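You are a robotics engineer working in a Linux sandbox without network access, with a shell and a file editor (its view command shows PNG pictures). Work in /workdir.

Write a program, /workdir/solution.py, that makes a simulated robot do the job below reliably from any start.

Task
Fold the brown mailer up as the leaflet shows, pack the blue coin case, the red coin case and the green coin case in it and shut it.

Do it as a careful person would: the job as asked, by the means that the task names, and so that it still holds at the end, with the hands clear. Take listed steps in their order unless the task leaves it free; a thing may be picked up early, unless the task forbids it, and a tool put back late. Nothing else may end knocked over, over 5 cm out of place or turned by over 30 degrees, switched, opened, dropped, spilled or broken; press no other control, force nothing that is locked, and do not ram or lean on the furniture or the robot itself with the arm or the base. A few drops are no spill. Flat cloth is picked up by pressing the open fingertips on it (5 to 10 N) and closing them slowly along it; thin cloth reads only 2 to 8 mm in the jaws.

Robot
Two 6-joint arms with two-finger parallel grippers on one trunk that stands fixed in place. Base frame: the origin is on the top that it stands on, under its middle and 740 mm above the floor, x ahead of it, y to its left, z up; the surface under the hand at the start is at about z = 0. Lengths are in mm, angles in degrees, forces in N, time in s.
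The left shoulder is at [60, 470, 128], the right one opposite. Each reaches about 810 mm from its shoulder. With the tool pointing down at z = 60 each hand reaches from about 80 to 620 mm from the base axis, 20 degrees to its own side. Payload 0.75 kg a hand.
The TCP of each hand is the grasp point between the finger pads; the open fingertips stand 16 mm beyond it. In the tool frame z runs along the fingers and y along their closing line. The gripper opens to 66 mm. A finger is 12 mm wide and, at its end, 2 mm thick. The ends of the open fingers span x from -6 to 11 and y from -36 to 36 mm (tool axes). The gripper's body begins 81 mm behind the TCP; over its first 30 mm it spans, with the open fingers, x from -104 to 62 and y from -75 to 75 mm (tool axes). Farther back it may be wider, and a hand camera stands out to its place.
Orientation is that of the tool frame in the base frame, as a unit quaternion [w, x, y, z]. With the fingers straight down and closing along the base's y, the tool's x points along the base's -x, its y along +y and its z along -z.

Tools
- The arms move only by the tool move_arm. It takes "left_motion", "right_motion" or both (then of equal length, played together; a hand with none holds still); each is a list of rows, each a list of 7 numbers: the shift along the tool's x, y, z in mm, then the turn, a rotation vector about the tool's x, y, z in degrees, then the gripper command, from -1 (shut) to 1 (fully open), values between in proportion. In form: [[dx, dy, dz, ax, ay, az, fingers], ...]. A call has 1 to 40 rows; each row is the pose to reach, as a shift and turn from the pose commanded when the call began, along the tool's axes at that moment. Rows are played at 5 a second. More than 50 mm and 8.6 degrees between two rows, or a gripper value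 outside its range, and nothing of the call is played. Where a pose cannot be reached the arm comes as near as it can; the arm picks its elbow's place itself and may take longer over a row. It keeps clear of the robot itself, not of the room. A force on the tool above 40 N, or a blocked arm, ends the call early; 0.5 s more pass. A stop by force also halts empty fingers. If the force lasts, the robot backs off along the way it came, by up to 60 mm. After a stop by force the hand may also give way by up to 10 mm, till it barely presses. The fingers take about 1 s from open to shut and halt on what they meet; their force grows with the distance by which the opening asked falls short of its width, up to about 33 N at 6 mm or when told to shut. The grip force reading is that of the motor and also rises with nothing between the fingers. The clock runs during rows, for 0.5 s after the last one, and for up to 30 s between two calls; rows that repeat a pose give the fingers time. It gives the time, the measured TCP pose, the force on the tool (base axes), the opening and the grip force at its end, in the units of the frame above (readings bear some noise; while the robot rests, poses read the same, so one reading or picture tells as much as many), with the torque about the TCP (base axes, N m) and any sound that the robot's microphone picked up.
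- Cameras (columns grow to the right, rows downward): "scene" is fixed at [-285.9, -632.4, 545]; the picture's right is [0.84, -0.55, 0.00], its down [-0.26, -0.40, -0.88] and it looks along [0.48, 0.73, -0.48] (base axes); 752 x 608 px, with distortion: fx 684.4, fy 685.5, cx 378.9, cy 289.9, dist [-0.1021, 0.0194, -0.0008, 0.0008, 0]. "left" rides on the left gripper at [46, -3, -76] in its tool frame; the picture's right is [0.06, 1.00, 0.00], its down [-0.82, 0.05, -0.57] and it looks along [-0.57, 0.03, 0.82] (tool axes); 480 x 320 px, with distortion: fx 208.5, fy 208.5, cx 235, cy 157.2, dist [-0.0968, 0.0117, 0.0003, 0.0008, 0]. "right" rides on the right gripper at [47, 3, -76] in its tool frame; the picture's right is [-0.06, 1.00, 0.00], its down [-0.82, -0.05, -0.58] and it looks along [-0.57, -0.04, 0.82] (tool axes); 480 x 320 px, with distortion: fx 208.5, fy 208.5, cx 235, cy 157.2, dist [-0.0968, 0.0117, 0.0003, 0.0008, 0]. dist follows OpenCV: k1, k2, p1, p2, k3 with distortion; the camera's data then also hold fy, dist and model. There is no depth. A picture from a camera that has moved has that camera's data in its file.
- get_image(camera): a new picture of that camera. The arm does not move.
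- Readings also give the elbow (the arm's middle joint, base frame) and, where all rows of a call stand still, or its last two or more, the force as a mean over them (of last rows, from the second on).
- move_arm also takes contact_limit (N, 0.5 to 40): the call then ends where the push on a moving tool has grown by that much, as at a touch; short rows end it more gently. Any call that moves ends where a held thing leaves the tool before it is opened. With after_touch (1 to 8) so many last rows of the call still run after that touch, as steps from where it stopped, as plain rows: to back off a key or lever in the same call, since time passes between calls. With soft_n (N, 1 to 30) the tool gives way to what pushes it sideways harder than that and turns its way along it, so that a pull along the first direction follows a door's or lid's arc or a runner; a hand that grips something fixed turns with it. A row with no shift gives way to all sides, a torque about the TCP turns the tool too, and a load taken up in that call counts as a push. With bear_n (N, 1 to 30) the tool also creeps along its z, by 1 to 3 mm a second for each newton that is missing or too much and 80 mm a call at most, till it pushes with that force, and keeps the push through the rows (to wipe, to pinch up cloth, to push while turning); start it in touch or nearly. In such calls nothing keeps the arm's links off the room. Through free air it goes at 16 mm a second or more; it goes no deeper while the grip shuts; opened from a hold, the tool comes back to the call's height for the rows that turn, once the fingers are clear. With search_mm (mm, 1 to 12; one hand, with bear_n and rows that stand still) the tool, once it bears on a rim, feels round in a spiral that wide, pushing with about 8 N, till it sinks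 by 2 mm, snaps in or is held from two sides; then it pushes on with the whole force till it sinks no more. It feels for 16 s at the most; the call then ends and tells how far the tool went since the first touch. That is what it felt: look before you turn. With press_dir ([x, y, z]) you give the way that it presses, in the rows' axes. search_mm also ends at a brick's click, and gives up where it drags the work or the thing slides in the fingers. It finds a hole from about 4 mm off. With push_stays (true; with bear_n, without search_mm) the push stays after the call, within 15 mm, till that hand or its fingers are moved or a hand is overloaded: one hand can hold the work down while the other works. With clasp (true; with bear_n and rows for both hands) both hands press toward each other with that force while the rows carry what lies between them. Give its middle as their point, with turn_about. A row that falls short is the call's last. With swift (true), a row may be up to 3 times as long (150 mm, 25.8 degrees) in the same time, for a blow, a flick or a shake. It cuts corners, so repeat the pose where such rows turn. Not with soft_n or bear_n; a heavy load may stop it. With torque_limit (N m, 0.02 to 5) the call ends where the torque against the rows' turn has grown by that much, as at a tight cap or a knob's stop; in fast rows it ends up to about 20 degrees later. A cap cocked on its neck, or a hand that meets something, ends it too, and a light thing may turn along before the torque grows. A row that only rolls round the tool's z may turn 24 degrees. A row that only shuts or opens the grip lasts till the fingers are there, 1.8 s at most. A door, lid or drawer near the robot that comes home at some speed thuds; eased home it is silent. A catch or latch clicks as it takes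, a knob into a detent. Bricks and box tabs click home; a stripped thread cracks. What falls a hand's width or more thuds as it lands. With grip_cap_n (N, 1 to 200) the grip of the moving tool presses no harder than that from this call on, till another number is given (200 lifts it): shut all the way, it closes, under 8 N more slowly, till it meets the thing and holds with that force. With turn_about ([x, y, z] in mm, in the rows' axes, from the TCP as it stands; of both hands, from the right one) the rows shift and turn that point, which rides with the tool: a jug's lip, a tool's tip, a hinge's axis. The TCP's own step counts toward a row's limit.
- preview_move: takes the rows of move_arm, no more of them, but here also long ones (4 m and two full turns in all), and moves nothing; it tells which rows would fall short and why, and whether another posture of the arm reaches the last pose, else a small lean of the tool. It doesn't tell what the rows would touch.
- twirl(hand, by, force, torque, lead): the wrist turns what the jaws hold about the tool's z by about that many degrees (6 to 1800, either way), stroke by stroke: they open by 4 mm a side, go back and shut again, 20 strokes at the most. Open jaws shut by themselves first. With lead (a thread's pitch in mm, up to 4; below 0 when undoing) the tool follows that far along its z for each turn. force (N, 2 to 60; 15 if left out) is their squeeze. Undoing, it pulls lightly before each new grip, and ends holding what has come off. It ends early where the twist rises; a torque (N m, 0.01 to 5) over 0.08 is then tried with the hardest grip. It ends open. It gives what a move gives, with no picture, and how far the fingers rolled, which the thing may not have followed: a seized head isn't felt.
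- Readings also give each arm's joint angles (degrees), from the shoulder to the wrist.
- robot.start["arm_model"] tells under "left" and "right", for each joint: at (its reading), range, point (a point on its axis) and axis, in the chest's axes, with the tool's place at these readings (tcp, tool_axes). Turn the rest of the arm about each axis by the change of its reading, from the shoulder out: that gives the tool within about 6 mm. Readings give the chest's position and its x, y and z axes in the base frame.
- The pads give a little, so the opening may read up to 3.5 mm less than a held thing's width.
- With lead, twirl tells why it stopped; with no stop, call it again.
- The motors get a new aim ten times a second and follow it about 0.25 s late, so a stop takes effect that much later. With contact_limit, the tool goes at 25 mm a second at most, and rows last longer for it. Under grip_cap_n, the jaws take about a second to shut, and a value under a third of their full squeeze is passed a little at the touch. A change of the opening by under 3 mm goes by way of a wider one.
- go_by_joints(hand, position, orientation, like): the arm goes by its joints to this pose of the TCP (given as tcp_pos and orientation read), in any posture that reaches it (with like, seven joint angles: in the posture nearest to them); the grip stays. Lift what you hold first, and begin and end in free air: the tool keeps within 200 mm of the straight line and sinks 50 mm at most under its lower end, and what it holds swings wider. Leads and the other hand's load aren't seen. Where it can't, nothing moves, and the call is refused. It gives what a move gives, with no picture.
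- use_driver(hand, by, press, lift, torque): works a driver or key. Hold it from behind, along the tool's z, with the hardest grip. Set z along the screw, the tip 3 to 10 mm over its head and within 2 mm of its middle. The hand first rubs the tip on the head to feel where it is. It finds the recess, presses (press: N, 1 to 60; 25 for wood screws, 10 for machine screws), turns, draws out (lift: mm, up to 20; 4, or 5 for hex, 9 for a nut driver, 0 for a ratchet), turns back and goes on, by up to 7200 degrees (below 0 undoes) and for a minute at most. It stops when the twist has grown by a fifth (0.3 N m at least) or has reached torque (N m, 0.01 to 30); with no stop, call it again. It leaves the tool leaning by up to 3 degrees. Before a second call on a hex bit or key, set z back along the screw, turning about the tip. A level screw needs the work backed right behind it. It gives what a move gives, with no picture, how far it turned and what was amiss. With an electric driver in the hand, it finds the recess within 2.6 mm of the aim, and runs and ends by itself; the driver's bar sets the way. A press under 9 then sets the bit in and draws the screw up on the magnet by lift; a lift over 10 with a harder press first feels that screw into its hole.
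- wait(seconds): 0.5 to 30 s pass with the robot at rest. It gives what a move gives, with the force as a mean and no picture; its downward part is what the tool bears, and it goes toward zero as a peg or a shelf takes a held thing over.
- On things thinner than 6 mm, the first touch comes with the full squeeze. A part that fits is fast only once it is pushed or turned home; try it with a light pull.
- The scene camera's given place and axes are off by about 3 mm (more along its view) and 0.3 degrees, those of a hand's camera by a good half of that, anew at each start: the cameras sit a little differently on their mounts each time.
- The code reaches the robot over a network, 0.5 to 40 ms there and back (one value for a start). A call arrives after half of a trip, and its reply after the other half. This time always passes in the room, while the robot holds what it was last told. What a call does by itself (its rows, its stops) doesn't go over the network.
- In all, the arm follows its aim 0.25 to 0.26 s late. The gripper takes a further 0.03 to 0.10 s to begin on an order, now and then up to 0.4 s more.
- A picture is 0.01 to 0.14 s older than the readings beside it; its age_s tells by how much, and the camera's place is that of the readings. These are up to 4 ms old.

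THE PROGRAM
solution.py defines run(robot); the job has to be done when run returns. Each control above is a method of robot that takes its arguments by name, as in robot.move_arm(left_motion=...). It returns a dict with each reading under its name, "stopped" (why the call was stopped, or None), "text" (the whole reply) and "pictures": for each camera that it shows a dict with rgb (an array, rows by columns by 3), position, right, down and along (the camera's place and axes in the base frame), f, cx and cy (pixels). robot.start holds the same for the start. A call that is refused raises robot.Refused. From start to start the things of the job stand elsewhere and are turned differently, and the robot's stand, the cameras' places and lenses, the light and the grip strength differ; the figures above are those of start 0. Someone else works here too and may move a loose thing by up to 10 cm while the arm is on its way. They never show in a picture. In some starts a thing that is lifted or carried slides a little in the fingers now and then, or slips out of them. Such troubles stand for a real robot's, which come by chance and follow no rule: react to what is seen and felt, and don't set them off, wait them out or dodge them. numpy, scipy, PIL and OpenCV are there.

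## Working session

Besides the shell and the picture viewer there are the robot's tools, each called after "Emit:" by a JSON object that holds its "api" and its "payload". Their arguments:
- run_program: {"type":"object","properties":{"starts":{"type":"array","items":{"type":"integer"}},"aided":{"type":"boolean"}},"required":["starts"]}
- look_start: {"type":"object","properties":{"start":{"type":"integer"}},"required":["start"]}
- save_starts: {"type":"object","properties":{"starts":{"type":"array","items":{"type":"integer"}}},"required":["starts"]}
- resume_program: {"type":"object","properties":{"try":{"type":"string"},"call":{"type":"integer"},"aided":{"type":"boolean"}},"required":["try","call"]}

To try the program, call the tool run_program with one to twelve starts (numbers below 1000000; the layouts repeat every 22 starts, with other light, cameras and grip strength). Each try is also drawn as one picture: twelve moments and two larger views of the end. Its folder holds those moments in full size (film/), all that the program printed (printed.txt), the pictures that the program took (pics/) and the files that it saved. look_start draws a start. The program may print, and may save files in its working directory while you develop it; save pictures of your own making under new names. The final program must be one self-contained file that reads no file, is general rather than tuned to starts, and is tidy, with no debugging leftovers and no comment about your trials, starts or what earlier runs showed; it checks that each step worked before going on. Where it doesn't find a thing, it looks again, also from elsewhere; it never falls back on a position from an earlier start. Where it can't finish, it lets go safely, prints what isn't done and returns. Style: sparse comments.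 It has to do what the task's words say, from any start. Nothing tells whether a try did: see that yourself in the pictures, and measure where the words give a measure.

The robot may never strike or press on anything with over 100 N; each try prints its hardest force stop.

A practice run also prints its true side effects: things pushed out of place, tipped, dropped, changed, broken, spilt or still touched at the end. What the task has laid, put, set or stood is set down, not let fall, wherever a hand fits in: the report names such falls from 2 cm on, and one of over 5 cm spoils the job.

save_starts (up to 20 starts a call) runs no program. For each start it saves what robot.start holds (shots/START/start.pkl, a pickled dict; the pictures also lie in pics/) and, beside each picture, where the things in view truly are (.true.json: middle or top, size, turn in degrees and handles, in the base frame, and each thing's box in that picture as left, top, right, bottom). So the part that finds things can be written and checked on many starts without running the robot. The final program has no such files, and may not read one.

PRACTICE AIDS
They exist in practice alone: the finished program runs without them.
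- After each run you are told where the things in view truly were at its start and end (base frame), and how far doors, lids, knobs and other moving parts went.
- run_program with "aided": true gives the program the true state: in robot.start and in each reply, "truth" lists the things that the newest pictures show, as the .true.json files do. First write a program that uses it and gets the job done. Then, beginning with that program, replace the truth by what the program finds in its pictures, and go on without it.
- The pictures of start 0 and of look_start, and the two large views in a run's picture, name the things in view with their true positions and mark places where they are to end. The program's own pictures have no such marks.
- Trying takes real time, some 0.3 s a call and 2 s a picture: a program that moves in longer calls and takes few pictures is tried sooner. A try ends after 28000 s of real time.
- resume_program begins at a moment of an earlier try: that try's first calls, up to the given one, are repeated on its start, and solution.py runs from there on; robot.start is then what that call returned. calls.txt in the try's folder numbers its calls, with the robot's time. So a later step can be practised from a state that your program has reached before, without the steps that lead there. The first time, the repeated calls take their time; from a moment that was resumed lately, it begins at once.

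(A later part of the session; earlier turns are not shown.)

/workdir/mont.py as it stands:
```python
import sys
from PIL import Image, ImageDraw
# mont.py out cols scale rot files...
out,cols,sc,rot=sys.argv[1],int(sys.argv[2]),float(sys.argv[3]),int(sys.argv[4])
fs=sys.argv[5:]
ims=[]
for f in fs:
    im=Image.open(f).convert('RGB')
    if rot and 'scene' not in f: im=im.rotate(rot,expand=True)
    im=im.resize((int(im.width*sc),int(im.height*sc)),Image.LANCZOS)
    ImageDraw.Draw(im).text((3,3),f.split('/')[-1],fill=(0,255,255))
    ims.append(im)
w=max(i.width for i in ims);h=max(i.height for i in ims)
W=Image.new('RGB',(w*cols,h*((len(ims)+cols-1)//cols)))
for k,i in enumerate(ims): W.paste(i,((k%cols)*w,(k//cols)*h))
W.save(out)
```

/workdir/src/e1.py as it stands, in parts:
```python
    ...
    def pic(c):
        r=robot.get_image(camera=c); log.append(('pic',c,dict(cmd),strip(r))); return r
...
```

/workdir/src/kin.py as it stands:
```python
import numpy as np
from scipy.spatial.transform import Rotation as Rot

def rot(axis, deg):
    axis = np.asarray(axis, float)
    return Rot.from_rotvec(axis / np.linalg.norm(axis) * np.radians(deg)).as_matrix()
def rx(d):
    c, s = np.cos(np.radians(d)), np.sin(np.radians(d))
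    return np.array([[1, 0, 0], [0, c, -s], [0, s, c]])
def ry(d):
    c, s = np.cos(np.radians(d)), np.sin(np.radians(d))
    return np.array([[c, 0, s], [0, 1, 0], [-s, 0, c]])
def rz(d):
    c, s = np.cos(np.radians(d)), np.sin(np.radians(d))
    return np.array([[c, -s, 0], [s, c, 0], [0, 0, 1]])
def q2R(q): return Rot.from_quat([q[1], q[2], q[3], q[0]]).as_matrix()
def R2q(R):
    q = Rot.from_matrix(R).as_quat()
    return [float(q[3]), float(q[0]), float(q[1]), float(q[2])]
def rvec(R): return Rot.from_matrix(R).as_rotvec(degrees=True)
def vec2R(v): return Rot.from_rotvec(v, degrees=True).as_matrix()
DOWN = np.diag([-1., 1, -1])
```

View /workdir/v/a.png

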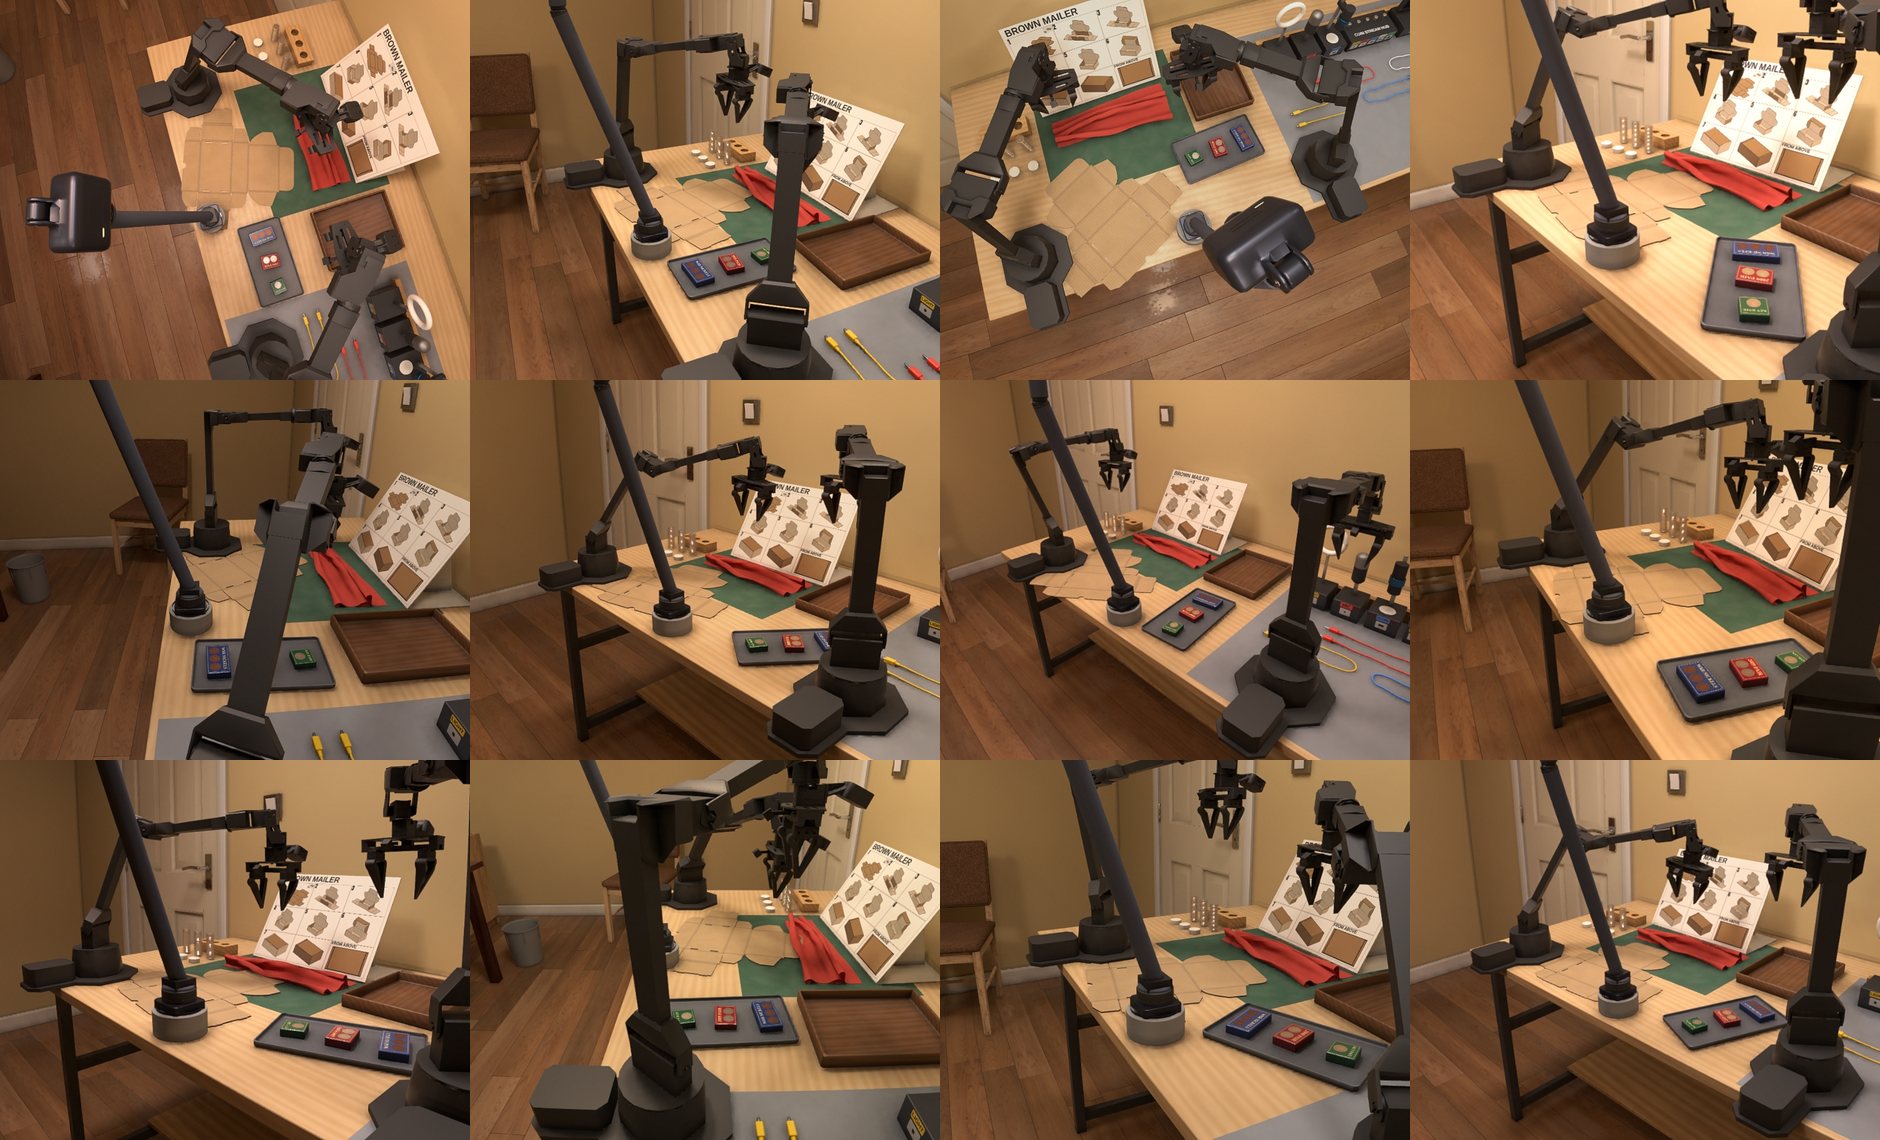

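```bash
cd /workdir; ls runs/004_start7; P=runs/004_start7/pics; python3 mont.py v/a.png 4 1 180 $(ls $P/*_left.png | sed -n 2,13p) $(ls $P/*_right.png | sed -n 2,5p)
```

```text
calls.txt
film
film.png
log.pkl
pics
printed.txt
solution.py
```

View /workdir/v/a.png

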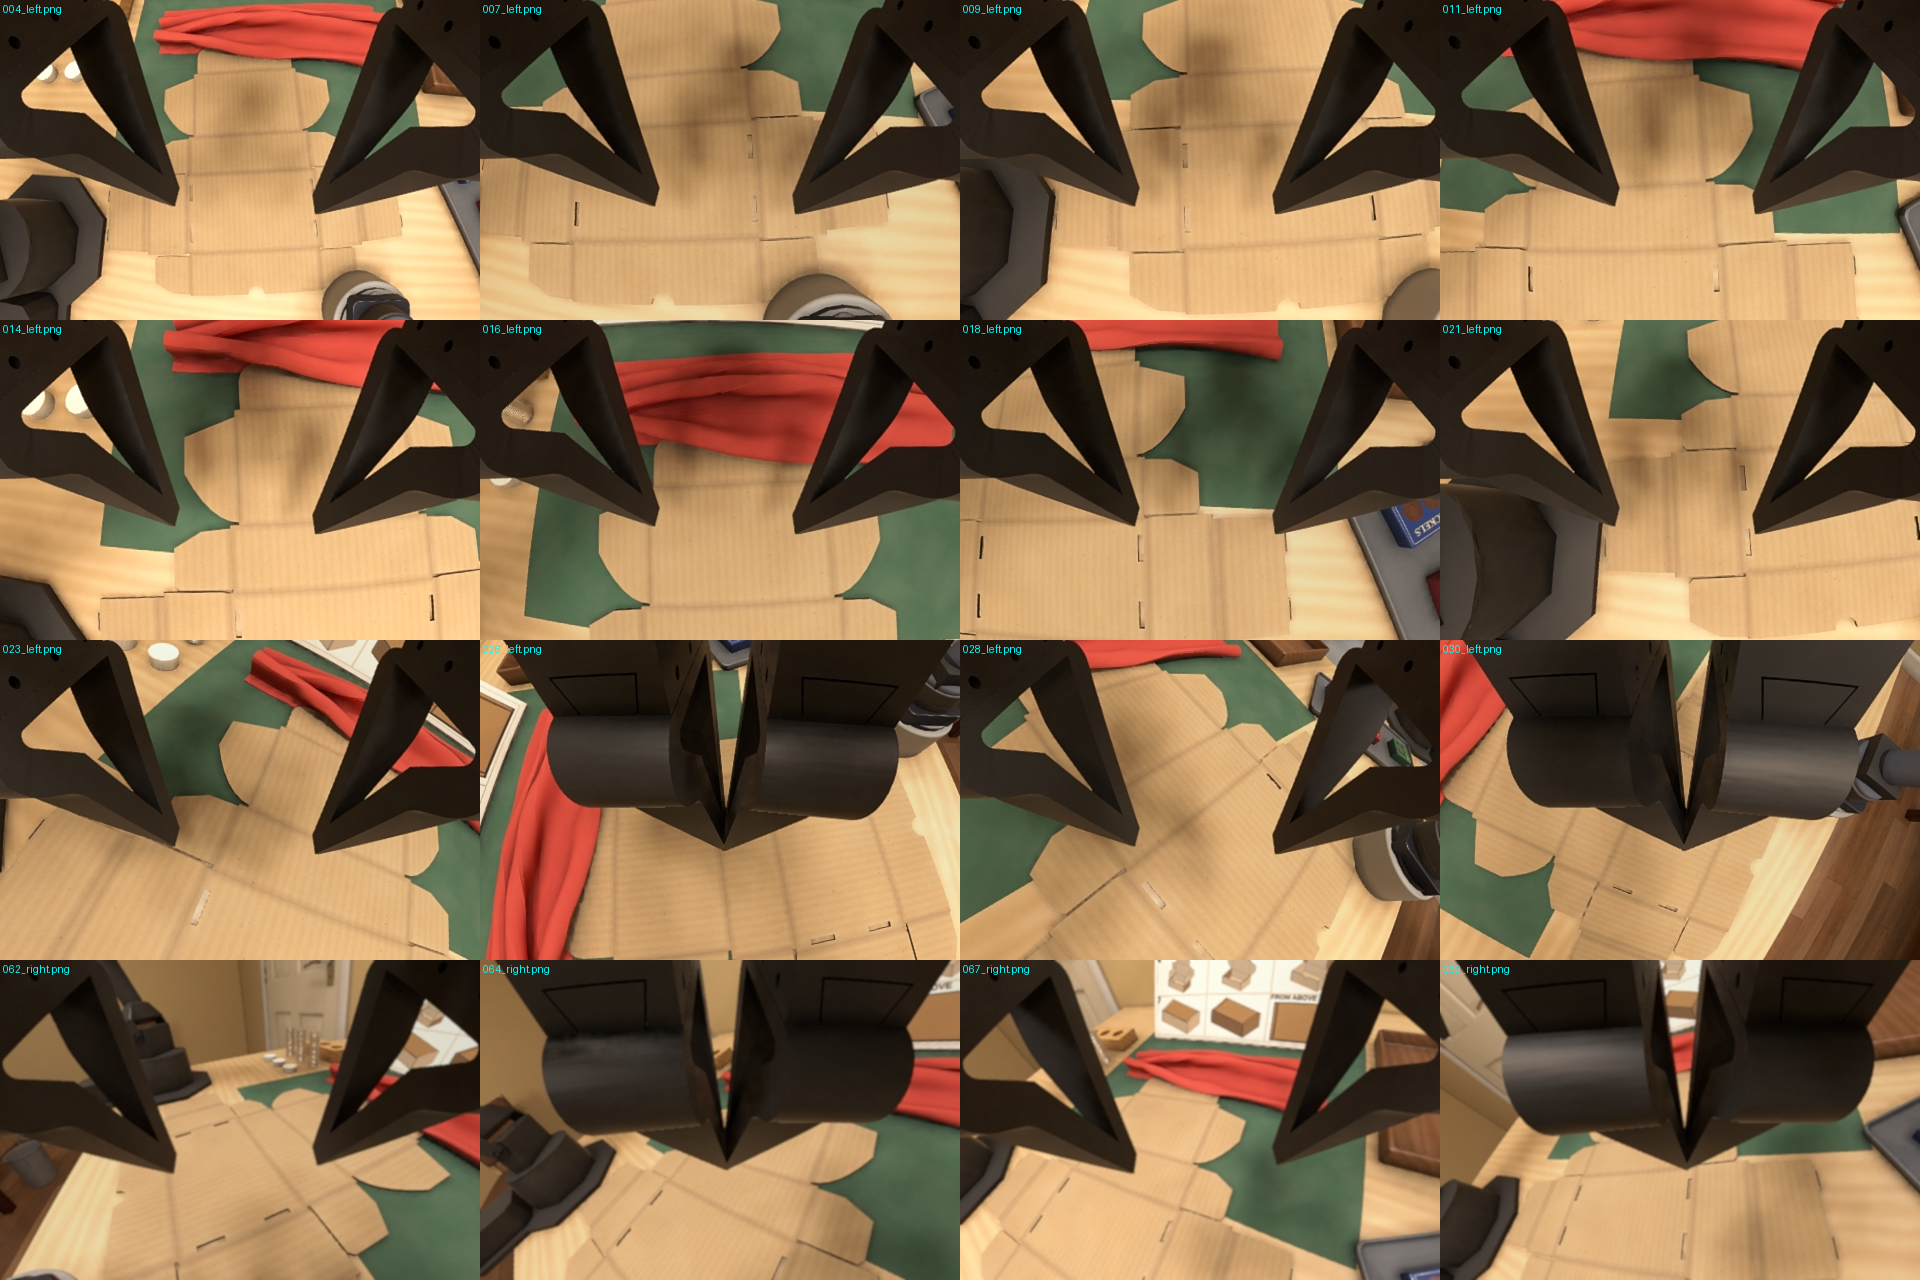

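```bash
cd /workdir; cat >> src/kin.py <<'EOF'

SHOULDER = {'left': np.array([60., 470., 128.]), 'right': np.array([60., -470., 128.])}
SIDE = {'left': 1, 'right': -1}
UPPER, FORE, HAND, CRANK = 305.94, 300.0, 199.7, 11.31
LIMITS = np.array([[-175, 175], [-104, 70], [2, 178], [-175, 175], [-105, 126], [-175, 175]], float)

def chain(hand, q):
    """Points on the six joint axes, the axes, and the tool's pose."""
    s = SIDE[hand]
    A = rz(-s * q[0])
    p0 = SHOULDER[hand]
    elbow = p0 + A @ ry(q[1] + CRANK)[:, 2] * UPPER
    B = A @ ry(q[1] + q[2])
    wrist = elbow + B[:, 2] * FORE
    C = B @ rz(-s * q[3])
    D = C @ ry(q[4])
    R = D @ rz(-s * q[5])
    p = wrist + D[:, 2] * HAND
    axes = np.array([[0, 0, -s], A[:, 1], A[:, 1], -s * B[:, 2], C[:, 1], -s * D[:, 2]])
    return np.array([p0, p0, elbow, wrist, wrist, wrist]), axes, p, R

def fk(hand, q): return chain(hand, q)[2:]

def jacobian(hand, q):
    pts, axes, p, _ = chain(hand, q)
    return np.vstack([np.cross(axes, p - pts).T, axes.T])

def ik(hand, p, R, like=None):
    s = SIDE[hand]
    w = np.asarray(p) - R[:, 2] * HAND - SHOULDER[hand]
    az = np.degrees(np.arctan2(w[1], w[0]))
    d = np.linalg.norm(w)
    if d > UPPER + FORE - 1: return None
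    polar = np.degrees(np.arctan2(np.hypot(w[0], w[1]), w[2]))
    a = np.degrees(np.arccos(np.clip((UPPER ** 2 + d * d - FORE ** 2) / (2 * UPPER * d), -1, 1)))
    b = np.degrees(np.arccos(np.clip((FORE ** 2 + d * d - UPPER ** 2) / (2 * FORE * d), -1, 1)))
    q1 = polar - a - CRANK
    q2 = polar + b - q1
    M = (rz(az) @ ry(q1 + q2)).T @ R
    pitch = np.degrees(np.arccos(np.clip(M[2, 2], -1, 1)))
    r1 = np.degrees(np.arctan2(M[1, 2], M[0, 2]))
    r2 = np.degrees(np.arctan2(M[2, 1], -M[2, 0]))
    wrap = lambda x: (x + 180) % 360 - 180
    qs = [np.array([-s * az, q1, q2, -s * r1, pitch, -s * r2]),
          np.array([-s * az, q1, q2, wrap(-s * r1 + 180), -pitch, wrap(-s * r2 + 180)])]
    return qs[0] if like is None else min(qs, key=lambda q: np.abs(q - like).sum())

def joints(reading, hand): return np.array(reading[hand + '_joint angles'])[[0, 1, 3, 4, 5, 6]]
EOF
cat > an1.py <<'EOF'
import pickle,sys
exec(open('src/kin.py').read())
np.set_printoptions(precision=2,suppress=True,linewidth=170)
log=pickle.load(open('runs/004_start7/log.pkl','rb'))
D={'left':[],'right':[]}
for k,(kind,h,c,r) in enumerate(log):
    if kind in('go','gj','wait'):
        q=joints(r,h); p,R=fk(h,q)
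        pm=np.array(r[h+'_tcp_pos']);Rm=q2R(r[h+'_orientation'])
        qc=ik(h,c[0],c[1],q); qm=ik(h,pm,Rm,q)
        J=jacobian(h,q); J[:3]/=1000
        tau=J.T@np.r_[r[h+'_ft_force'],r[h+'_wrist_torque']]
        D[h].append((q,qc,tau))
        if k<30 or 52<k<66 or k>112: print(k,h[0],'fk',p-pm,'|c-m',c[0]-pm,'dq',qc-q,'tau',tau)
for h in D:
    q,qc,tau=map(np.array,zip(*D[h]))
    for j in range(6):
        A=np.c_[qc[:,j]-q[:,j],np.ones(len(q))]
        x=np.linalg.lstsq(A,tau[:,j],rcond=None)[0]
        print(h,j,x,np.std(A@x-tau[:,j]).round(3),'dq range',np.percentile(A[:,0],[5,50,95]))
EOF
python3 an1.py
```

```text
1 r fk [ 0.42  0.34 -0.2 ] |c-m [-2.4 -0.3 15.5] dq [ 0.31 -2.03 -0.8  -0.1   0.32  0.41] tau [-0.21  1.33  1.14 -0.12 -0.21 -0.  ]
2 l fk [ 0.28 -0.35 -0.19] |c-m [-1.1  2.8  7.8] dq [-0.11 -1.97  0.49  0.1  -0.41 -0.01] tau [ 0.25 -0.54 -3.08  0.14 -1.52  0.03]
3 l fk [ 0.14 -0.51  0.  ] |c-m [ 0.8 -2.   3.4] dq [-0.29 -0.04 -0.52  0.56  0.19 -0.17] tau [ 0.53  0.41  2.52 -0.4   1.24 -0.02]
5 l fk [ 0.25 -0.74  0.15] |c-m [-2.4 -2.7  1.2] dq [ 0.28 -0.21  0.14  0.45 -0.5   0.09] tau [ 0.29 -0.09  1.06 -0.19  0.95 -0.06]
7 l fk [ 0.44 -0.58  0.  ] |c-m [0.2 3.3 2.6] dq [-0.41 -1.63  1.08  0.06 -0.45 -0.66] tau [-0.46  0.05 -2.49  0.46 -1.81  0.03]
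9 l fk [ 0.32 -0.28 -0.43] |c-m [ 5.1 -1.2  4.1] dq [-0.43 -0.11 -0.85 -0.06  0.29 -0.18] tau [ 0.68  0.31  2.46 -0.12  1.57 -0.01]
11 l fk [ 0.37 -0.2  -0.19] |c-m [-0.9  1.6  9.5] dq [-0.13 -2.35  0.65  0.04 -0.11 -0.22] tau [-0.25 -0.08 -2.64  0.44 -1.57  0.03]
13 l fk [ 0.29 -0.12 -0.25] |c-m [ 2.1 -5.5  4.7] dq [ 0.35  0.15 -1.39  0.16  0.42  0.37] tau [ 0.56  0.87  2.74 -0.16  1.36  0.  ]
15 l fk [ 0.34 -0.48 -0.48] |c-m [-1.2 -3.3  6.1] dq [ 0.18 -0.48 -0.47  0.34  0.    0.05] tau [ 1.25  1.65  3.58 -0.36  2.21 -0.03]
17 l fk [ 0.13 -0.38  0.01] |c-m [1.7 0.  4.5] dq [-0.44 -0.99 -0.26 -0.07  0.49 -0.35] tau [-0.45 -0.22 -2.28  0.31 -1.5  -0.  ]
19 l fk [ 0.26 -0.33  0.25] |c-m [ 1.06 -0.72 -1.32] dq [ 0.24  0.16  0.18 -0.39 -0.71  0.69] tau [-0.4  -0.87 -1.66  0.08 -0.46  0.05]
21 l fk [ 0.22 -0.31 -0.5 ] |c-m [ 1.48 -3.74  4.04] dq [ 0.19 -0.06 -0.89 -0.26  0.23 -0.23] tau [-0.28  0.46  2.96  0.24  1.64  0.03]
23 l fk [ 0.31 -0.51  0.08] |c-m [-0.24  0.83  8.45] dq [-0.46 -2.17  0.58  0.59  0.03  0.04] tau [-0.41 -0.15 -2.35  0.21 -1.27 -0.03]
25 l fk [ 0.42 -0.59 -0.16] |c-m [ 0.08 -3.91  5.25] dq [ 0.34  0.13 -1.45 -0.12  0.85 -0.04] tau [ 0.31  0.55  2.44 -0.13  1.12 -0.02]
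27 l fk [ 0.49 -0.37 -0.  ] |c-m [2.53 3.71 2.87] dq [-0.45 -0.87  0.54 -0.5  -0.19 -0.67] tau [-0.23 -0.69 -1.04  0.07 -0.08 -0.01]
29 l fk [-0.12 -0.5  -0.52] |c-m [-3.55 -0.6  16.39] dq [ 0.34 -2.74  0.37  0.22 -0.24  0.71] tau [-1.26 -0.26 -2.99  0.09 -1.87 -0.05]
54 r fk [-0.09  0.26 -0.37] |c-m [1.97 2.51 8.96] dq [-0.14 -0.41 -0.82 -0.03  0.17  0.27] tau [ 0.51  0.9   3.21 -0.09  1.93 -0.04]
56 r fk [0.43 0.3  0.18] |c-m [ 1.91 -1.01 27.44] dq [-0.21 -2.47 -1.1  -0.03  0.72  0.31] tau [-0.02  1.66  1.23  0.    0.14  0.02]
58 r fk [-0.33  0.29 -0.67] |c-m [-3.15 -0.04 19.78] dq [ 0.49 -2.43  0.07 -0.52 -0.34  0.61] tau [-0.1  -0.11 -2.63  0.1  -1.6  -0.01]
60 r fk [0.2  0.38 0.3 ] |c-m [0.87 3.6  6.8 ] dq [ 0.1  -0.17 -0.79 -0.23 -0.03  0.19] tau [0.75 0.86 3.03 0.08 1.8  0.01]
62 r fk [ 0.44  0.11 -0.55] |c-m [4.26 4.21 6.3 ] dq [-0.3   0.15 -1.33  0.28  0.18  0.05] tau [ 0.16  0.76  3.11 -0.18  2.12 -0.02]
64 r fk [0.07 0.34 0.18] |c-m [ 0.86 -0.54 19.96] dq [ 0.01 -2.8   0.68 -0.35 -0.5   0.07] tau [ 0.12 -0.23 -2.97  0.11 -1.82 -0.01]
113 r fk [ 0.06  0.57 -0.26] |c-m [ 0.72 -0.19 11.83] dq [-0.08 -1.72  0.03 -0.1  -0.3   0.02] tau [ 0.05 -0.15 -2.11 -0.03 -1.34 -0.01]
114 r fk [-0.33  0.35 -0.57] |c-m [-0.77 -0.43  8.35] dq [ 0.06 -1.48  0.31 -0.1  -0.43  0.26] tau [-0.21 -0.85 -2.49 -0.11 -1.25 -0.04]
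115 r fk [-0.03  0.66 -0.48] |c-m [0.03 0.27 8.45] dq [ 0.02 -1.31  0.07 -0.1  -0.27  0.22] tau [-0.6  -0.01 -0.62 -0.31 -0.39  0.  ]
116 r fk [0.24 0.5  0.13] |c-m [0.33 1.17 8.35] dq [ 0.08 -1.03 -0.17 -0.1  -0.2   0.18] tau [-0.38  0.51  0.66 -0.23  0.23 -0.04]
117 r fk [0.24 0.4  0.03] |c-m [0.33 2.07 8.25] dq [ 0.13 -0.86 -0.41 -0.1  -0.14  0.23] tau [-0.08  0.37  1.06 -0.07  0.67 -0.04]
118 r fk [0.12 0.46 0.26] |c-m [0.33 1.67 6.95] dq [ 0.09 -0.68 -0.35 -0.1  -0.07  0.19] tau [-0.28  1.08  2.67 -0.14  1.26 -0.01]
119 r fk [ 0.27  0.61 -0.34] |c-m [0.93 2.07 6.55] dq [ 0.05 -0.61 -0.49 -0.1  -0.    0.15] tau [-0.12  1.21  2.78 -0.11  1.31 -0.04]
120 r fk [ 0.17  0.31 -0.54] |c-m [0.83 2.77 6.35] dq [ 0.11 -0.43 -0.73 -0.1   0.07  0.21] tau [0.12 0.91 2.78 0.06 1.48 0.03]
121 r fk [-0.04  0.57 -0.42] |c-m [0.93 2.97 5.45] dq [ 0.06 -0.26 -0.78 -0.1   0.13  0.26] tau [ 0.41  1.    3.01  0.18  1.64 -0.04]
122 r fk [ 0.27  0.52 -0.52] |c-m [1.03 3.47 5.55] dq [ 0.12 -0.18 -0.92 -0.1   0.2   0.22] tau [ 0.57  0.83  2.95  0.24  1.72 -0.01]
123 r fk [0.16 0.63 0.08] |c-m [0.63 2.17 5.75] dq [ 0.07 -0.3  -0.67 -0.1   0.27  0.17] tau [ 0.14  0.72  2.83  0.05  1.64 -0.02]
124 r fk [0.16 0.58 0.07] |c-m [0.43 2.67 5.95] dq [ 0.13 -0.23 -0.82 -0.1   0.34  0.23] tau [-0.24  0.6   2.69 -0.12  1.57  0.02]
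125 r fk [0.01 0.16 0.08] |c-m [0.43 0.57 5.95] dq [ 0.02 -0.58 -0.32 -0.1   0.1   0.12] tau [0.07 0.14 1.21 0.04 0.74 0.01]
126 r fk [0.01 0.26 0.08] |c-m [ 0.43 -1.33  5.95] dq [-0.09 -0.93  0.17 -0.1  -0.03  0.01] tau [ 0.12  0.    0.34 -0.01  0.14 -0.02]
127 r fk [ 0.08  0.33 -0.07] |c-m [ 0.53 -1.43  7.85] dq [-0.11 -1.28  0.25 -0.1  -0.17 -0.01] tau [ 0.04 -0.75 -2.22 -0.01 -1.21  0.  ]
128 r fk [0.37 0.13 0.15] |c-m [ 0.93 -1.63 11.15] dq [-0.12 -1.63  0.13 -0.1  -0.1  -0.12] tau [ 0.2  -0.56 -2.36  0.1  -1.3   0.04]
129 r fk [ 0.07  0.05 -0.26] |c-m [ 0.33 -2.63 11.75] dq [-0.14 -1.98  0.41 -0.1  -0.23 -0.04] tau [ 0.04 -0.47 -2.53  0.04 -1.55  0.03]
130 r fk [-0.15  0.32 -0.31] |c-m [ 0.43 -1.93 15.25] dq [-0.16 -2.33  0.19 -0.1  -0.16 -0.06] tau [ 0.31  0.07 -2.64  0.18 -1.83  0.03]
131 r fk [-0.13  0.42  0.18] |c-m [ 1.13 -2.33 16.15] dq [-0.28 -2.37  0.16 -0.1  -0.08 -0.18] tau [ 0.16 -0.07 -2.69  0.09 -1.79  0.  ]
132 r fk [0.27 0.51 0.29] |c-m [ 1.13 -1.73 15.25] dq [-0.2  -2.22  0.13 -0.1  -0.11 -0.1 ] tau [ 0.36 -0.5  -3.11  0.22 -1.87  0.03]
133 r fk [ 0.11  0.44 -0.22] |c-m [ 0.33 -1.83 15.35] dq [-0.12 -2.36  0.19 -0.1  -0.13 -0.12] tau [-0.06  0.08 -2.67 -0.07 -1.84 -0.01]
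134 r fk [-0.19  0.59  0.08] |c-m [-0.17 -2.43 14.55] dq [-0.14 -2.4   0.45 -0.1  -0.25 -0.04] tau [-0.24 -0.25 -2.99 -0.12 -1.95  0.  ]
135 r fk [ 0.23  0.3  -0.13] |c-m [ 0.23 -1.13 14.45] dq [-0.04 -2.2   0.15 -0.1  -0.25 -0.04] tau [ 0.2   0.25 -1.91  0.1  -1.41  0.  ]
left 0 [0.18 0.01] 0.502 dq range [-0.53  0.01  0.38]
left 1 [0.13 0.16] 0.672 dq range [-2.32 -0.44  0.15]
left 2 [-2.97 -0.26] 1.181 dq range [-1.27  0.19  0.74]
left 3 [-0.19  0.05] 0.224 dq range [-0.43  0.05  0.58]
left 4 [1.52 0.1 ] 1.242 dq range [-0.66 -0.02  0.47]
left 5 [-0.02 -0.  ] 0.028 dq range [-0.6   0.01  0.66]
right 0 [-0.73  0.05] 0.258 dq range [-0.24  0.01  0.29]
right 1 [0.16 0.35] 0.765 dq range [-2.6  -1.4  -0.02]
right 2 [-3.64 -1.34] 1.217 dq range [-1.24 -0.05  0.39]
right 3 [-0.11 -0.01] 0.116 dq range [-0.15 -0.1   0.24]
right 4 [ 1.96 -0.28] 1.321 dq range [-0.43 -0.03  0.4 ]
right 5 [-0.02 -0.  ] 0.026 dq range [-0.26  0.14  0.43]
```

```bash
cd /workdir; cat > src/cam.py <<'EOF'
import cv2

class Cam:
    """A picture with its lens; C holds the camera's right, down and along as columns."""
    def __init__(self, pic):
        self.rgb = np.asarray(pic['rgb'])
        self.p = np.array(pic['position'], float)
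        u, _, vt = np.linalg.svd(np.array([pic['right'], pic['down'], pic['along']], float).T)
        self.C = u @ vt
        self.f = np.array([pic['f'], pic.get('fy', pic['f'])], float)
        self.c = np.array([pic['cx'], pic['cy']], float)
        self.dist = np.array(pic.get('dist', [0] * 5), float)
        self.h, self.w = self.rgb.shape[:2]

    def project(self, X, p=None, C=None):
        Y = (np.asarray(X, float) - (self.p if p is None else p)) @ (self.C if C is None else C)
        z = np.maximum(Y[..., 2], 1e-3)
        x, y = np.clip(Y[..., 0] / z, -2.2, 2.2), np.clip(Y[..., 1] / z, -2.2, 2.2)
        k1, k2, p1, p2, k3 = self.dist
        r = x * x + y * y
        g = 1 + r * (k1 + r * (k2 + r * k3))
        uv = np.stack([x * g + 2 * p1 * x * y + p2 * (r + 2 * x * x), y * g + p1 * (r + 2 * y * y) + 2 * p2 * x * y], -1)
        return np.where(((Y[..., 2] > 5) & (r < 4))[..., None], uv * self.f + self.c, -1e3)

    def rays(self, uv):
        K = np.array([[self.f[0], 0, self.c[0]], [0, self.f[1], self.c[1]], [0, 0, 1]])
        crit = (cv2.TERM_CRITERIA_COUNT, 20, 0)
        xy = cv2.undistortPointsIter(np.asarray(uv, float).reshape(-1, 1, 2), K, self.dist, None, None, crit)[:, 0]
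        return np.c_[xy, np.ones(len(xy))] @ self.C.T

    def on_plane(self, uv, z):
        d = self.rays(uv)
        return self.p + d * ((z - self.p[2]) / d[:, 2])[:, None]
EOF
cat > an2.py <<'EOF'
import pickle,sys
exec(open('src/kin.py').read());exec(open('src/cam.py').read())
log=pickle.load(open('runs/004_start7/log.pkl','rb'))
pics=[(h,r) for kind,h,c,r in log if kind=='pic']
B=rz(5.3);c0=np.array([127,150.3,0])
out=[]
for h,r in [pics[i] for i in (0,1,2,3,6,24)]:
    cam=Cam(r['pictures'][h])
    U,V=np.meshgrid(np.arange(290,-130,-.8),np.arange(240,-240,-.8),indexing='ij')
    X=np.stack([U,V,0*U+3],-1)@B.T+c0
    uv=cam.project(X).astype(np.float32)
    im=cv2.remap(cam.rgb,uv[...,0],uv[...,1],cv2.INTER_LINEAR)
    P=lambda u,v:(int((240-v)/.8),int((290-u)/.8))
    for u in(-55.5,55.5,113.4,221.1): cv2.line(im,P(u,-90),P(u,90),(0,0,255),1)
    for v in(93.4,151.2,158.2):
        for s in(1,-1): cv2.line(im,P(-55,v*s),P(55,v*s),(0,0,255),1)
    out.append(im)
cv2.imwrite('v/a.png',np.vstack([np.hstack(out[:3]),np.hstack(out[3:])])[...,::-1])
EOF
python3 an2.py
```

```text
(no output)
```

View /workdir/v/a.png

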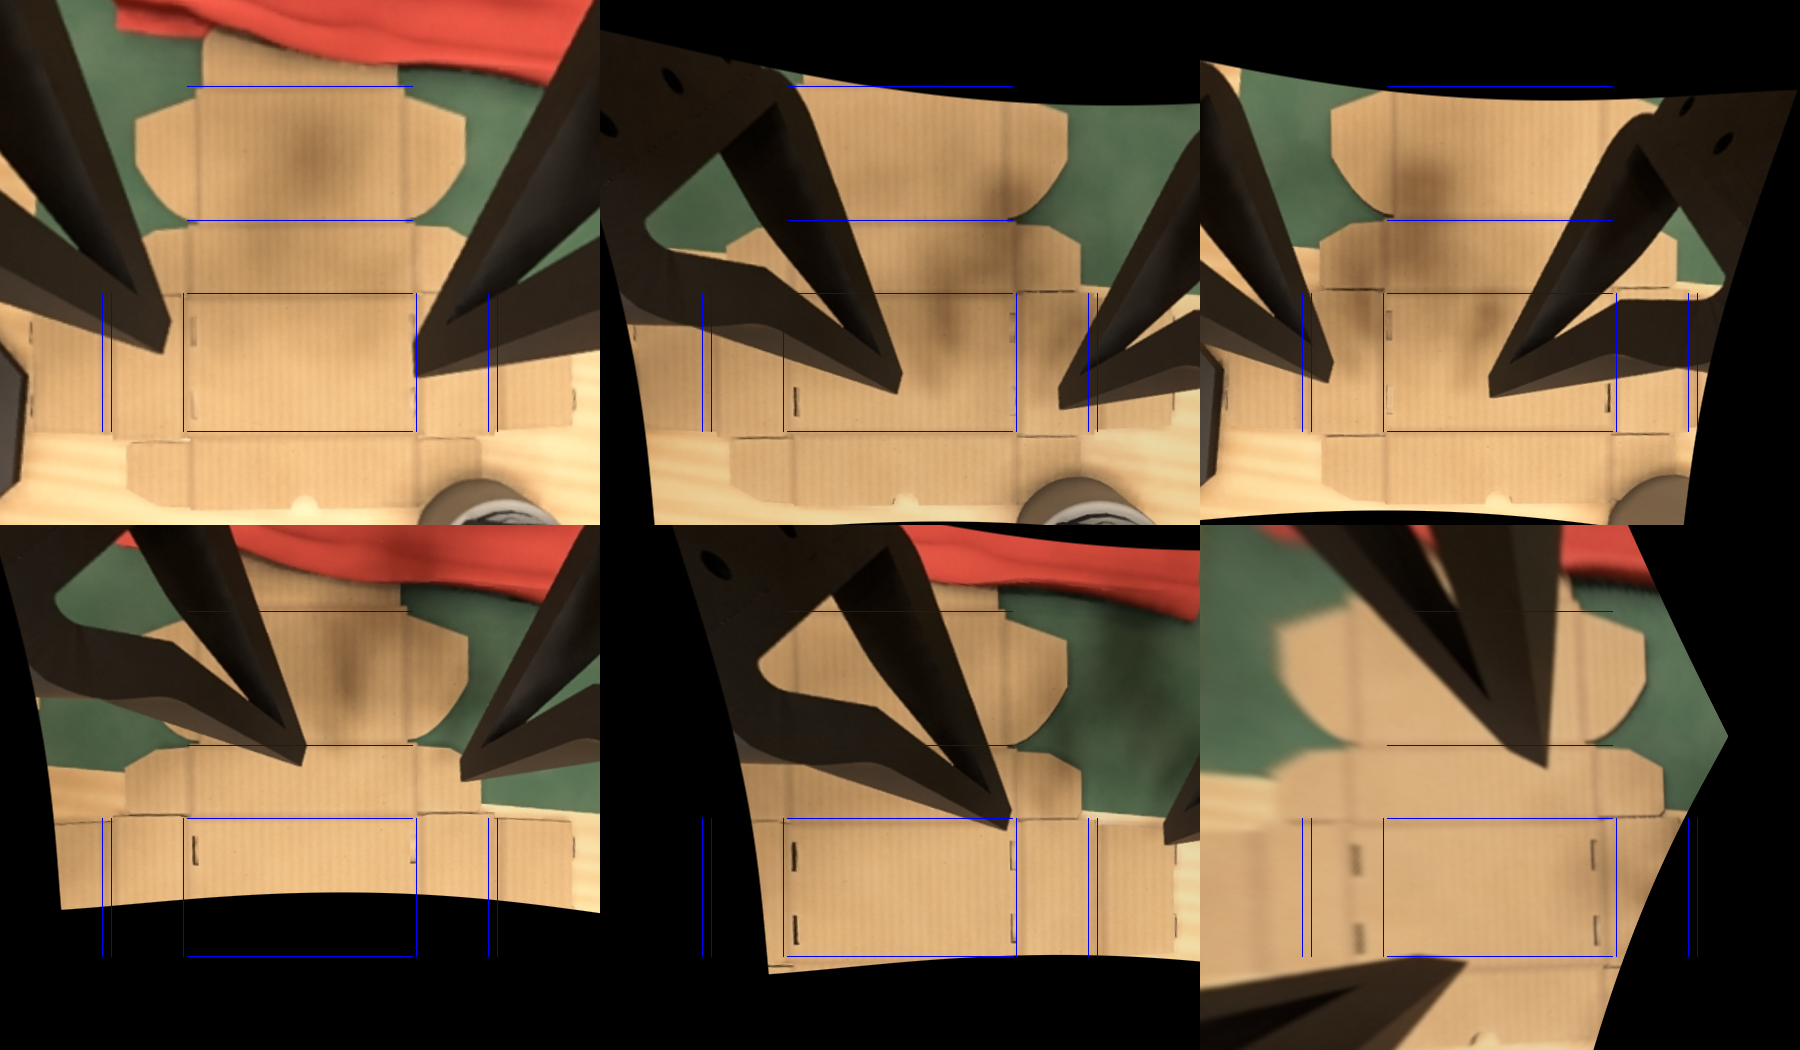

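```bash
cd /workdir; cat > an3.py <<'EOF'
import pickle,sys
exec(open('src/kin.py').read());exec(open('src/cam.py').read())
from scipy.optimize import least_squares
from scipy.ndimage import map_coordinates, gaussian_filter1d
np.set_printoptions(precision=2,suppress=True,linewidth=170)
def flat_model():
    S=[]
    for u,w in((-55.5,85),(55.5,85),(113.4,78),(221.1,72)): S.append(((u,-w),(u,w),'c',3))
    for s in(1,-1):
        for v,a,b in((93.4,-50,50),(154.7,-48,48),(89.8,60,108),(89.8,-60,-108),(82,122,208)): S.append(((a,v*s),(b,v*s),'c',3))
        for a,b in OUT: S.append(((a[0],a[1]*s),(b[0],b[1]*s),'e',2))
    return S
OUT=[((175,131),(195,131)),((62,139),(94,139)),((-62,139),(-94,139)),((-113,15),(-113,85)),((226,78),(250,78)),((-10,215),(10,215)),((52,165),(52,208)),((-52,165),(-52,208))]
def samples(S,step=5):
    P=[];T=[];K=[]
    for a,b,k,z in S:
        a=np.r_[a,z];b=np.r_[b,z];L=np.linalg.norm(b-a);n=max(2,int(L/step))
        for t in(np.arange(n)+.5)/n: P.append(a+(b-a)*t);T.append((b-a)/L);K.append(k=='c')
    return np.array(P),np.array(T),np.array(K)
def fit(cam,P,T,K,p,C,ranges=(14,9,6,4,3,3),prior=(8,4)):
    L=np.log(cam.rgb.astype(np.float32)+8)
    dark=cv2.dilate((cam.rgb.max(2)<75).astype(np.uint8),np.ones((9,9)))
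    x=np.zeros(6); N=np.cross(T,[0,0,1])
    pose=lambda x:(p+x[:3],vec2R(x[3:])@C)
    for rg in ranges:
        off=np.arange(-rg-5,rg+5.01,.5)
        G=P[:,None,None]+N[:,None,None]*off[None,:,None,None]+T[:,None,None]*np.array([-3,-1.5,0,1.5,3])[None,None,:,None]
        uv=cam.project(G,*pose(x))
        ok=(uv[...,0]>1)&(uv[...,0]<cam.w-2)&(uv[...,1]>1)&(uv[...,1]<cam.h-2)
        u=uv.reshape(len(P),-1,2).astype(np.float32)
        I=cv2.remap(L,u[...,0],u[...,1],cv2.INTER_LINEAR).reshape(*uv.shape[:3],3).mean(2)
        ok&=cv2.remap(dark,u[...,0],u[...,1],cv2.INTER_NEAREST).reshape(uv.shape[:3])==0
        ok=ok.all((1,2))
        val=gaussian_filter1d(I.mean(2),4,axis=1,order=2)*16
        edge=np.linalg.norm(gaussian_filter1d(I,2,axis=1,order=1),axis=2)*2
        resp=np.where(K[:,None],val,edge*.5)[:,10:-10]; o=off[10:-10]
        j=np.argmax(resp*np.exp(-.5*(o/rg)**2),1); r=resp[np.arange(len(P)),j]
        ok&=(r>.006)&(j>0)&(j<len(o)-1)
        tgt=cam.project(P+N*o[j][:,None],*pose(x))[ok]
        def res(x):
            a=cam.project(P[ok],*pose(x));b=cam.project(P[ok]+T[ok],*pose(x))-a
            b/=np.linalg.norm(b,axis=1,keepdims=True)+1e-9
            d=tgt-a
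            return np.r_[d[:,0]*b[:,1]-d[:,1]*b[:,0],x[:3]/prior[0],x[3:]/prior[1]]
        x=least_squares(res,x,loss='cauchy',f_scale=max(.7,rg/5)).x
    e=res(x)[:-6]
    return x,pose(x),(ok.sum(),(abs(e)<1).sum())
def fit_log(path,B,c0):
    log=pickle.load(open(path,'rb'))
    P,T,K=samples(flat_model())
    out=[]
    for kind,h,c,r in log:
        if kind=='go': last=r
        if kind!='pic': continue
        cam=Cam(r['pictures'][h])
        best=None
        for dz in(0,-8,-16):
            x,pose,n=fit(cam,P@B.T+c0,T@B.T,K,cam.p+[0,0,dz],cam.C); x[2]+=dz
            if best is None or n[1]>best[2][1]: best=x,pose,n
        out.append((h,last,cam,*best))
    return out
if __name__=='__main__':
    B=rz(5.3);c0=np.array([127,150.3,0])
    out=fit_log('runs/004_start7/log.pkl',B,c0)
    U,V=np.meshgrid(np.arange(290,-130,-.3),np.arange(240,-240,-.3),indexing='ij')
    acc=np.zeros((*U.shape,3));W=np.zeros(U.shape)+1e-9
    for h,r,cam,x,pose,n in out:
        tcp=np.array(r[h+'_tcp_pos']); t2=pose[0]+vec2R(x[3:])@(tcp-cam.p)
        print(h[0],tcp,'dtcp',t2-tcp,'drot',x[3:],n)
        if n[1]<.75*n[0] or n[1]<50 or h!='left': continue
        X=np.stack([U,V,0*U+3],-1)@B.T+c0
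        uv=cam.project(X,*pose).astype(np.float32)
        im=cv2.remap(cam.rgb,uv[...,0],uv[...,1],cv2.INTER_LINEAR)
        m=cv2.erode((cam.rgb.max(2)>85).astype(np.uint8),np.ones((5,5)))
        d=X-pose[0]; w=cv2.remap(m,uv[...,0],uv[...,1],cv2.INTER_NEAREST)*(100/np.linalg.norm(d,axis=2))**6
        acc+=im*w[...,None];W+=w
    im=(acc/W[...,None]).clip(0,255).astype(np.uint8)
    cv2.imwrite('v/mosaic.png',im[...,::-1])
    for u in range(-120,290,20):
        cv2.putText(im,str(u),(0,int((290-u)/.3)),0,.5,(0,0,255))
        for v in range(-220,240,20): cv2.circle(im,(int(round((240-v)/.3)),int(round((290-u)/.3))),1,(0,0,255),-1)
    for v in range(-220,240,20): cv2.putText(im,str(v),(int((240-v)/.3),1390),0,.5,(0,0,255))
    cv2.imwrite('v/a.png',im[...,::-1])
EOF
time python3 an3.py
```

```text
l [149.2 152.  216.6] dtcp [ 0.68  3.89 -2.36] drot [-0.45 -0.53 -0.59] (np.int64(300), np.int64(276))
l [122.4  82.7 108.8] dtcp [ 0.49  0.31 -1.42] drot [ 1.54 -0.14 -0.42] (np.int64(214), np.int64(195))
l [119.8 216.7 107.4] dtcp [-1.9   2.13 -4.77] drot [-2.17 -1.01 -0.35] (np.int64(196), np.int64(173))
l [244.9  91.2 105.9] dtcp [-2.53  4.24 -1.06] drot [-0.84 -0.03 -0.57] (np.int64(165), np.int64(131))
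l [250.9 238.4 100.5] dtcp [-2.16 -0.42 -3.7 ] drot [-1.89 -0.72 -0.22] (np.int64(132), np.int64(118))
l [327.9 175.5 105.3] dtcp [ 0.3   3.62 -0.88] drot [-1.07  1.28 -0.31] (np.int64(89), np.int64(88))
l [201.2   3.3 103.9] dtcp [  1.7    3.79 -11.85] drot [ 1.85  0.54 -0.77] (np.int64(98), np.int64(95))
l [118.3 290.  105.5] dtcp [-1.79 -0.45 -3.92] drot [-1.4  -0.57  0.24] (np.int64(163), np.int64(134))
l [190.6 242.3  81.5] dtcp [-1.93  4.91 -7.08] drot [-1.44 -0.71 -0.53] (np.int64(136), np.int64(125))
l [234.4 153.3 132.9] dtcp [-0.92  0.85 -2.8 ] drot [0.35 0.5  0.43] (np.int64(124), np.int64(118))
l [166.4 213.2  94. ] dtcp [ 1.75 -2.2   0.5 ] drot [ 0.63  0.19 -1.03] (np.int64(170), np.int64(170))
l [148.4 128.5 159.8] dtcp [ 0.21  9.14 -0.58] drot [-2.86  0.51  0.15] (np.int64(154), np.int64(144))
l [252.1 199.5 132.9] dtcp [-2.98  2.03 -3.42] drot [-1.86  0.74  0.07] (np.int64(220), np.int64(211))
l [195.8 100.3 130.9] dtcp [ 0.15  2.85 -6.06] drot [-0.26  1.01 -0.89] (np.int64(178), np.int64(145))
l [127.5 170.1 113.1] dtcp [ 0.82 -2.74 -2.58] drot [1.8  1.09 0.57] (np.int64(206), np.int64(182))
l [200.6 128.6 173.2] dtcp [ 0.12  2.57 -4.31] drot [-0.4   0.95 -0.93] (np.int64(159), np.int64(137))
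l [141.3 216.7 148.3] dtcp [ 2.43 -2.57 -0.92] drot [ 0.17  0.08 -1.09] (np.int64(274), np.int64(249))
l [147.8  97.6 176.1] dtcp [-2.44 -6.   -9.22] drot [ 2.99  0.41 -0.87] (np.int64(152), np.int64(137))
l [159.3  80.7 150.4] dtcp [ 0.1   4.56 -1.94] drot [-0.15  0.52 -0.06] (np.int64(195), np.int64(165))
l [149.9 186.4 165.8] dtcp [  4.18 -14.18   1.43] drot [ 4.48  0.96 -1.68] (np.int64(134), np.int64(119))
l [243.9 154.  137.7] dtcp [-0.78 -1.91 -2.88] drot [1.15 0.79 0.09] (np.int64(237), np.int64(207))
l [235.9 230.1 146.6] dtcp [-0.6  -0.27 -0.88] drot [ 0.09  0.28 -0.26] (np.int64(131), np.int64(130))
l [238.7  94.1 169.9] dtcp [ 0.24  2.31 -2.46] drot [ 0.39  0.02 -0.35] (np.int64(155), np.int64(140))
l [218.1 108.8 117.2] dtcp [ 0.18 -0.76  0.03] drot [-0.25  0.46  0.24] (np.int64(117), np.int64(116))
r [134.3  42.4 115.7] dtcp [ 4.26 -2.26 -5.55] drot [-1.85  0.06 -2.19] (np.int64(188), np.int64(185))
r [178.4  72.9 146.9] dtcp [ 1.3   0.73 -6.06] drot [-2.57 -0.26 -0.59] (np.int64(132), np.int64(132))
r [194.2   2.6 172.1] dtcp [ 3.04  4.12 -4.5 ] drot [-2.5  -0.46 -2.02] (np.int64(203), np.int64(188))
r [133.4   8.4 151.8] dtcp [-0.18  4.96 -4.69] drot [-2.93 -0.96 -2.25] (np.int64(143), np.int64(118))
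r [171.8  22.7 153. ] dtcp [ 1.05  1.01 -5.73] drot [-1.86  0.06 -2.57] (np.int64(219), np.int64(213))
r [233.3  55.7 117.5] dtcp [ 0.85 -0.77 -3.84] drot [-2.3  -0.41 -1.06] (np.int64(138), np.int64(136))
r [134.5   2.9  94.1] dtcp [ 5.88  1.71 -5.46] drot [-2.04 -0.6  -1.86] (np.int64(228), np.int64(192))
r [197.9  84.1 163.1] dtcp [ 0.41 -1.35 -7.9 ] drot [-1.91  0.34 -2.12] (np.int64(179), np.int64(179))
r [202.1  78.1 155.2] dtcp [ 3.53  1.51 -5.37] drot [-2.55 -0.63 -1.27] (np.int64(176), np.int64(165))
r [186.1   2.3  74.8] dtcp [ -2.5    6.35 -11.49] drot [-1.76  0.21 -1.  ] (np.int64(55), np.int64(51))
r [159.4  59.1 136. ] dtcp [ 3.   -2.1  -7.62] drot [-1.55 -0.15 -2.73] (np.int64(224), np.int64(216))
r [177.2  14.9 158.5] dtcp [ 0.02  1.43 -8.63] drot [-1.32 -1.08 -1.9 ] (np.int64(128), np.int64(105))
r [146.7  22.2  87.8] dtcp [ 2.88  0.75 -5.37] drot [-2.27  0.04 -0.98] (np.int64(222), np.int64(209))
r [253.9  48.  153.7] dtcp [-0.42  0.01 -4.42] drot [-2.18 -0.43 -1.38] (np.int64(140), np.int64(140))
r [177.2  80.1  80.6] dtcp [ 2.06 -0.27 -6.53] drot [-1.82  0.81 -1.5 ] (np.int64(170), np.int64(170))
r [171.3  45.7  97.5] dtcp [ 0.95  0.79 -6.53] drot [-1.27 -0.98 -1.43] (np.int64(92), np.int64(88))
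real	0m21.903s
user	0m19.707s
sys	0m2.451s
```

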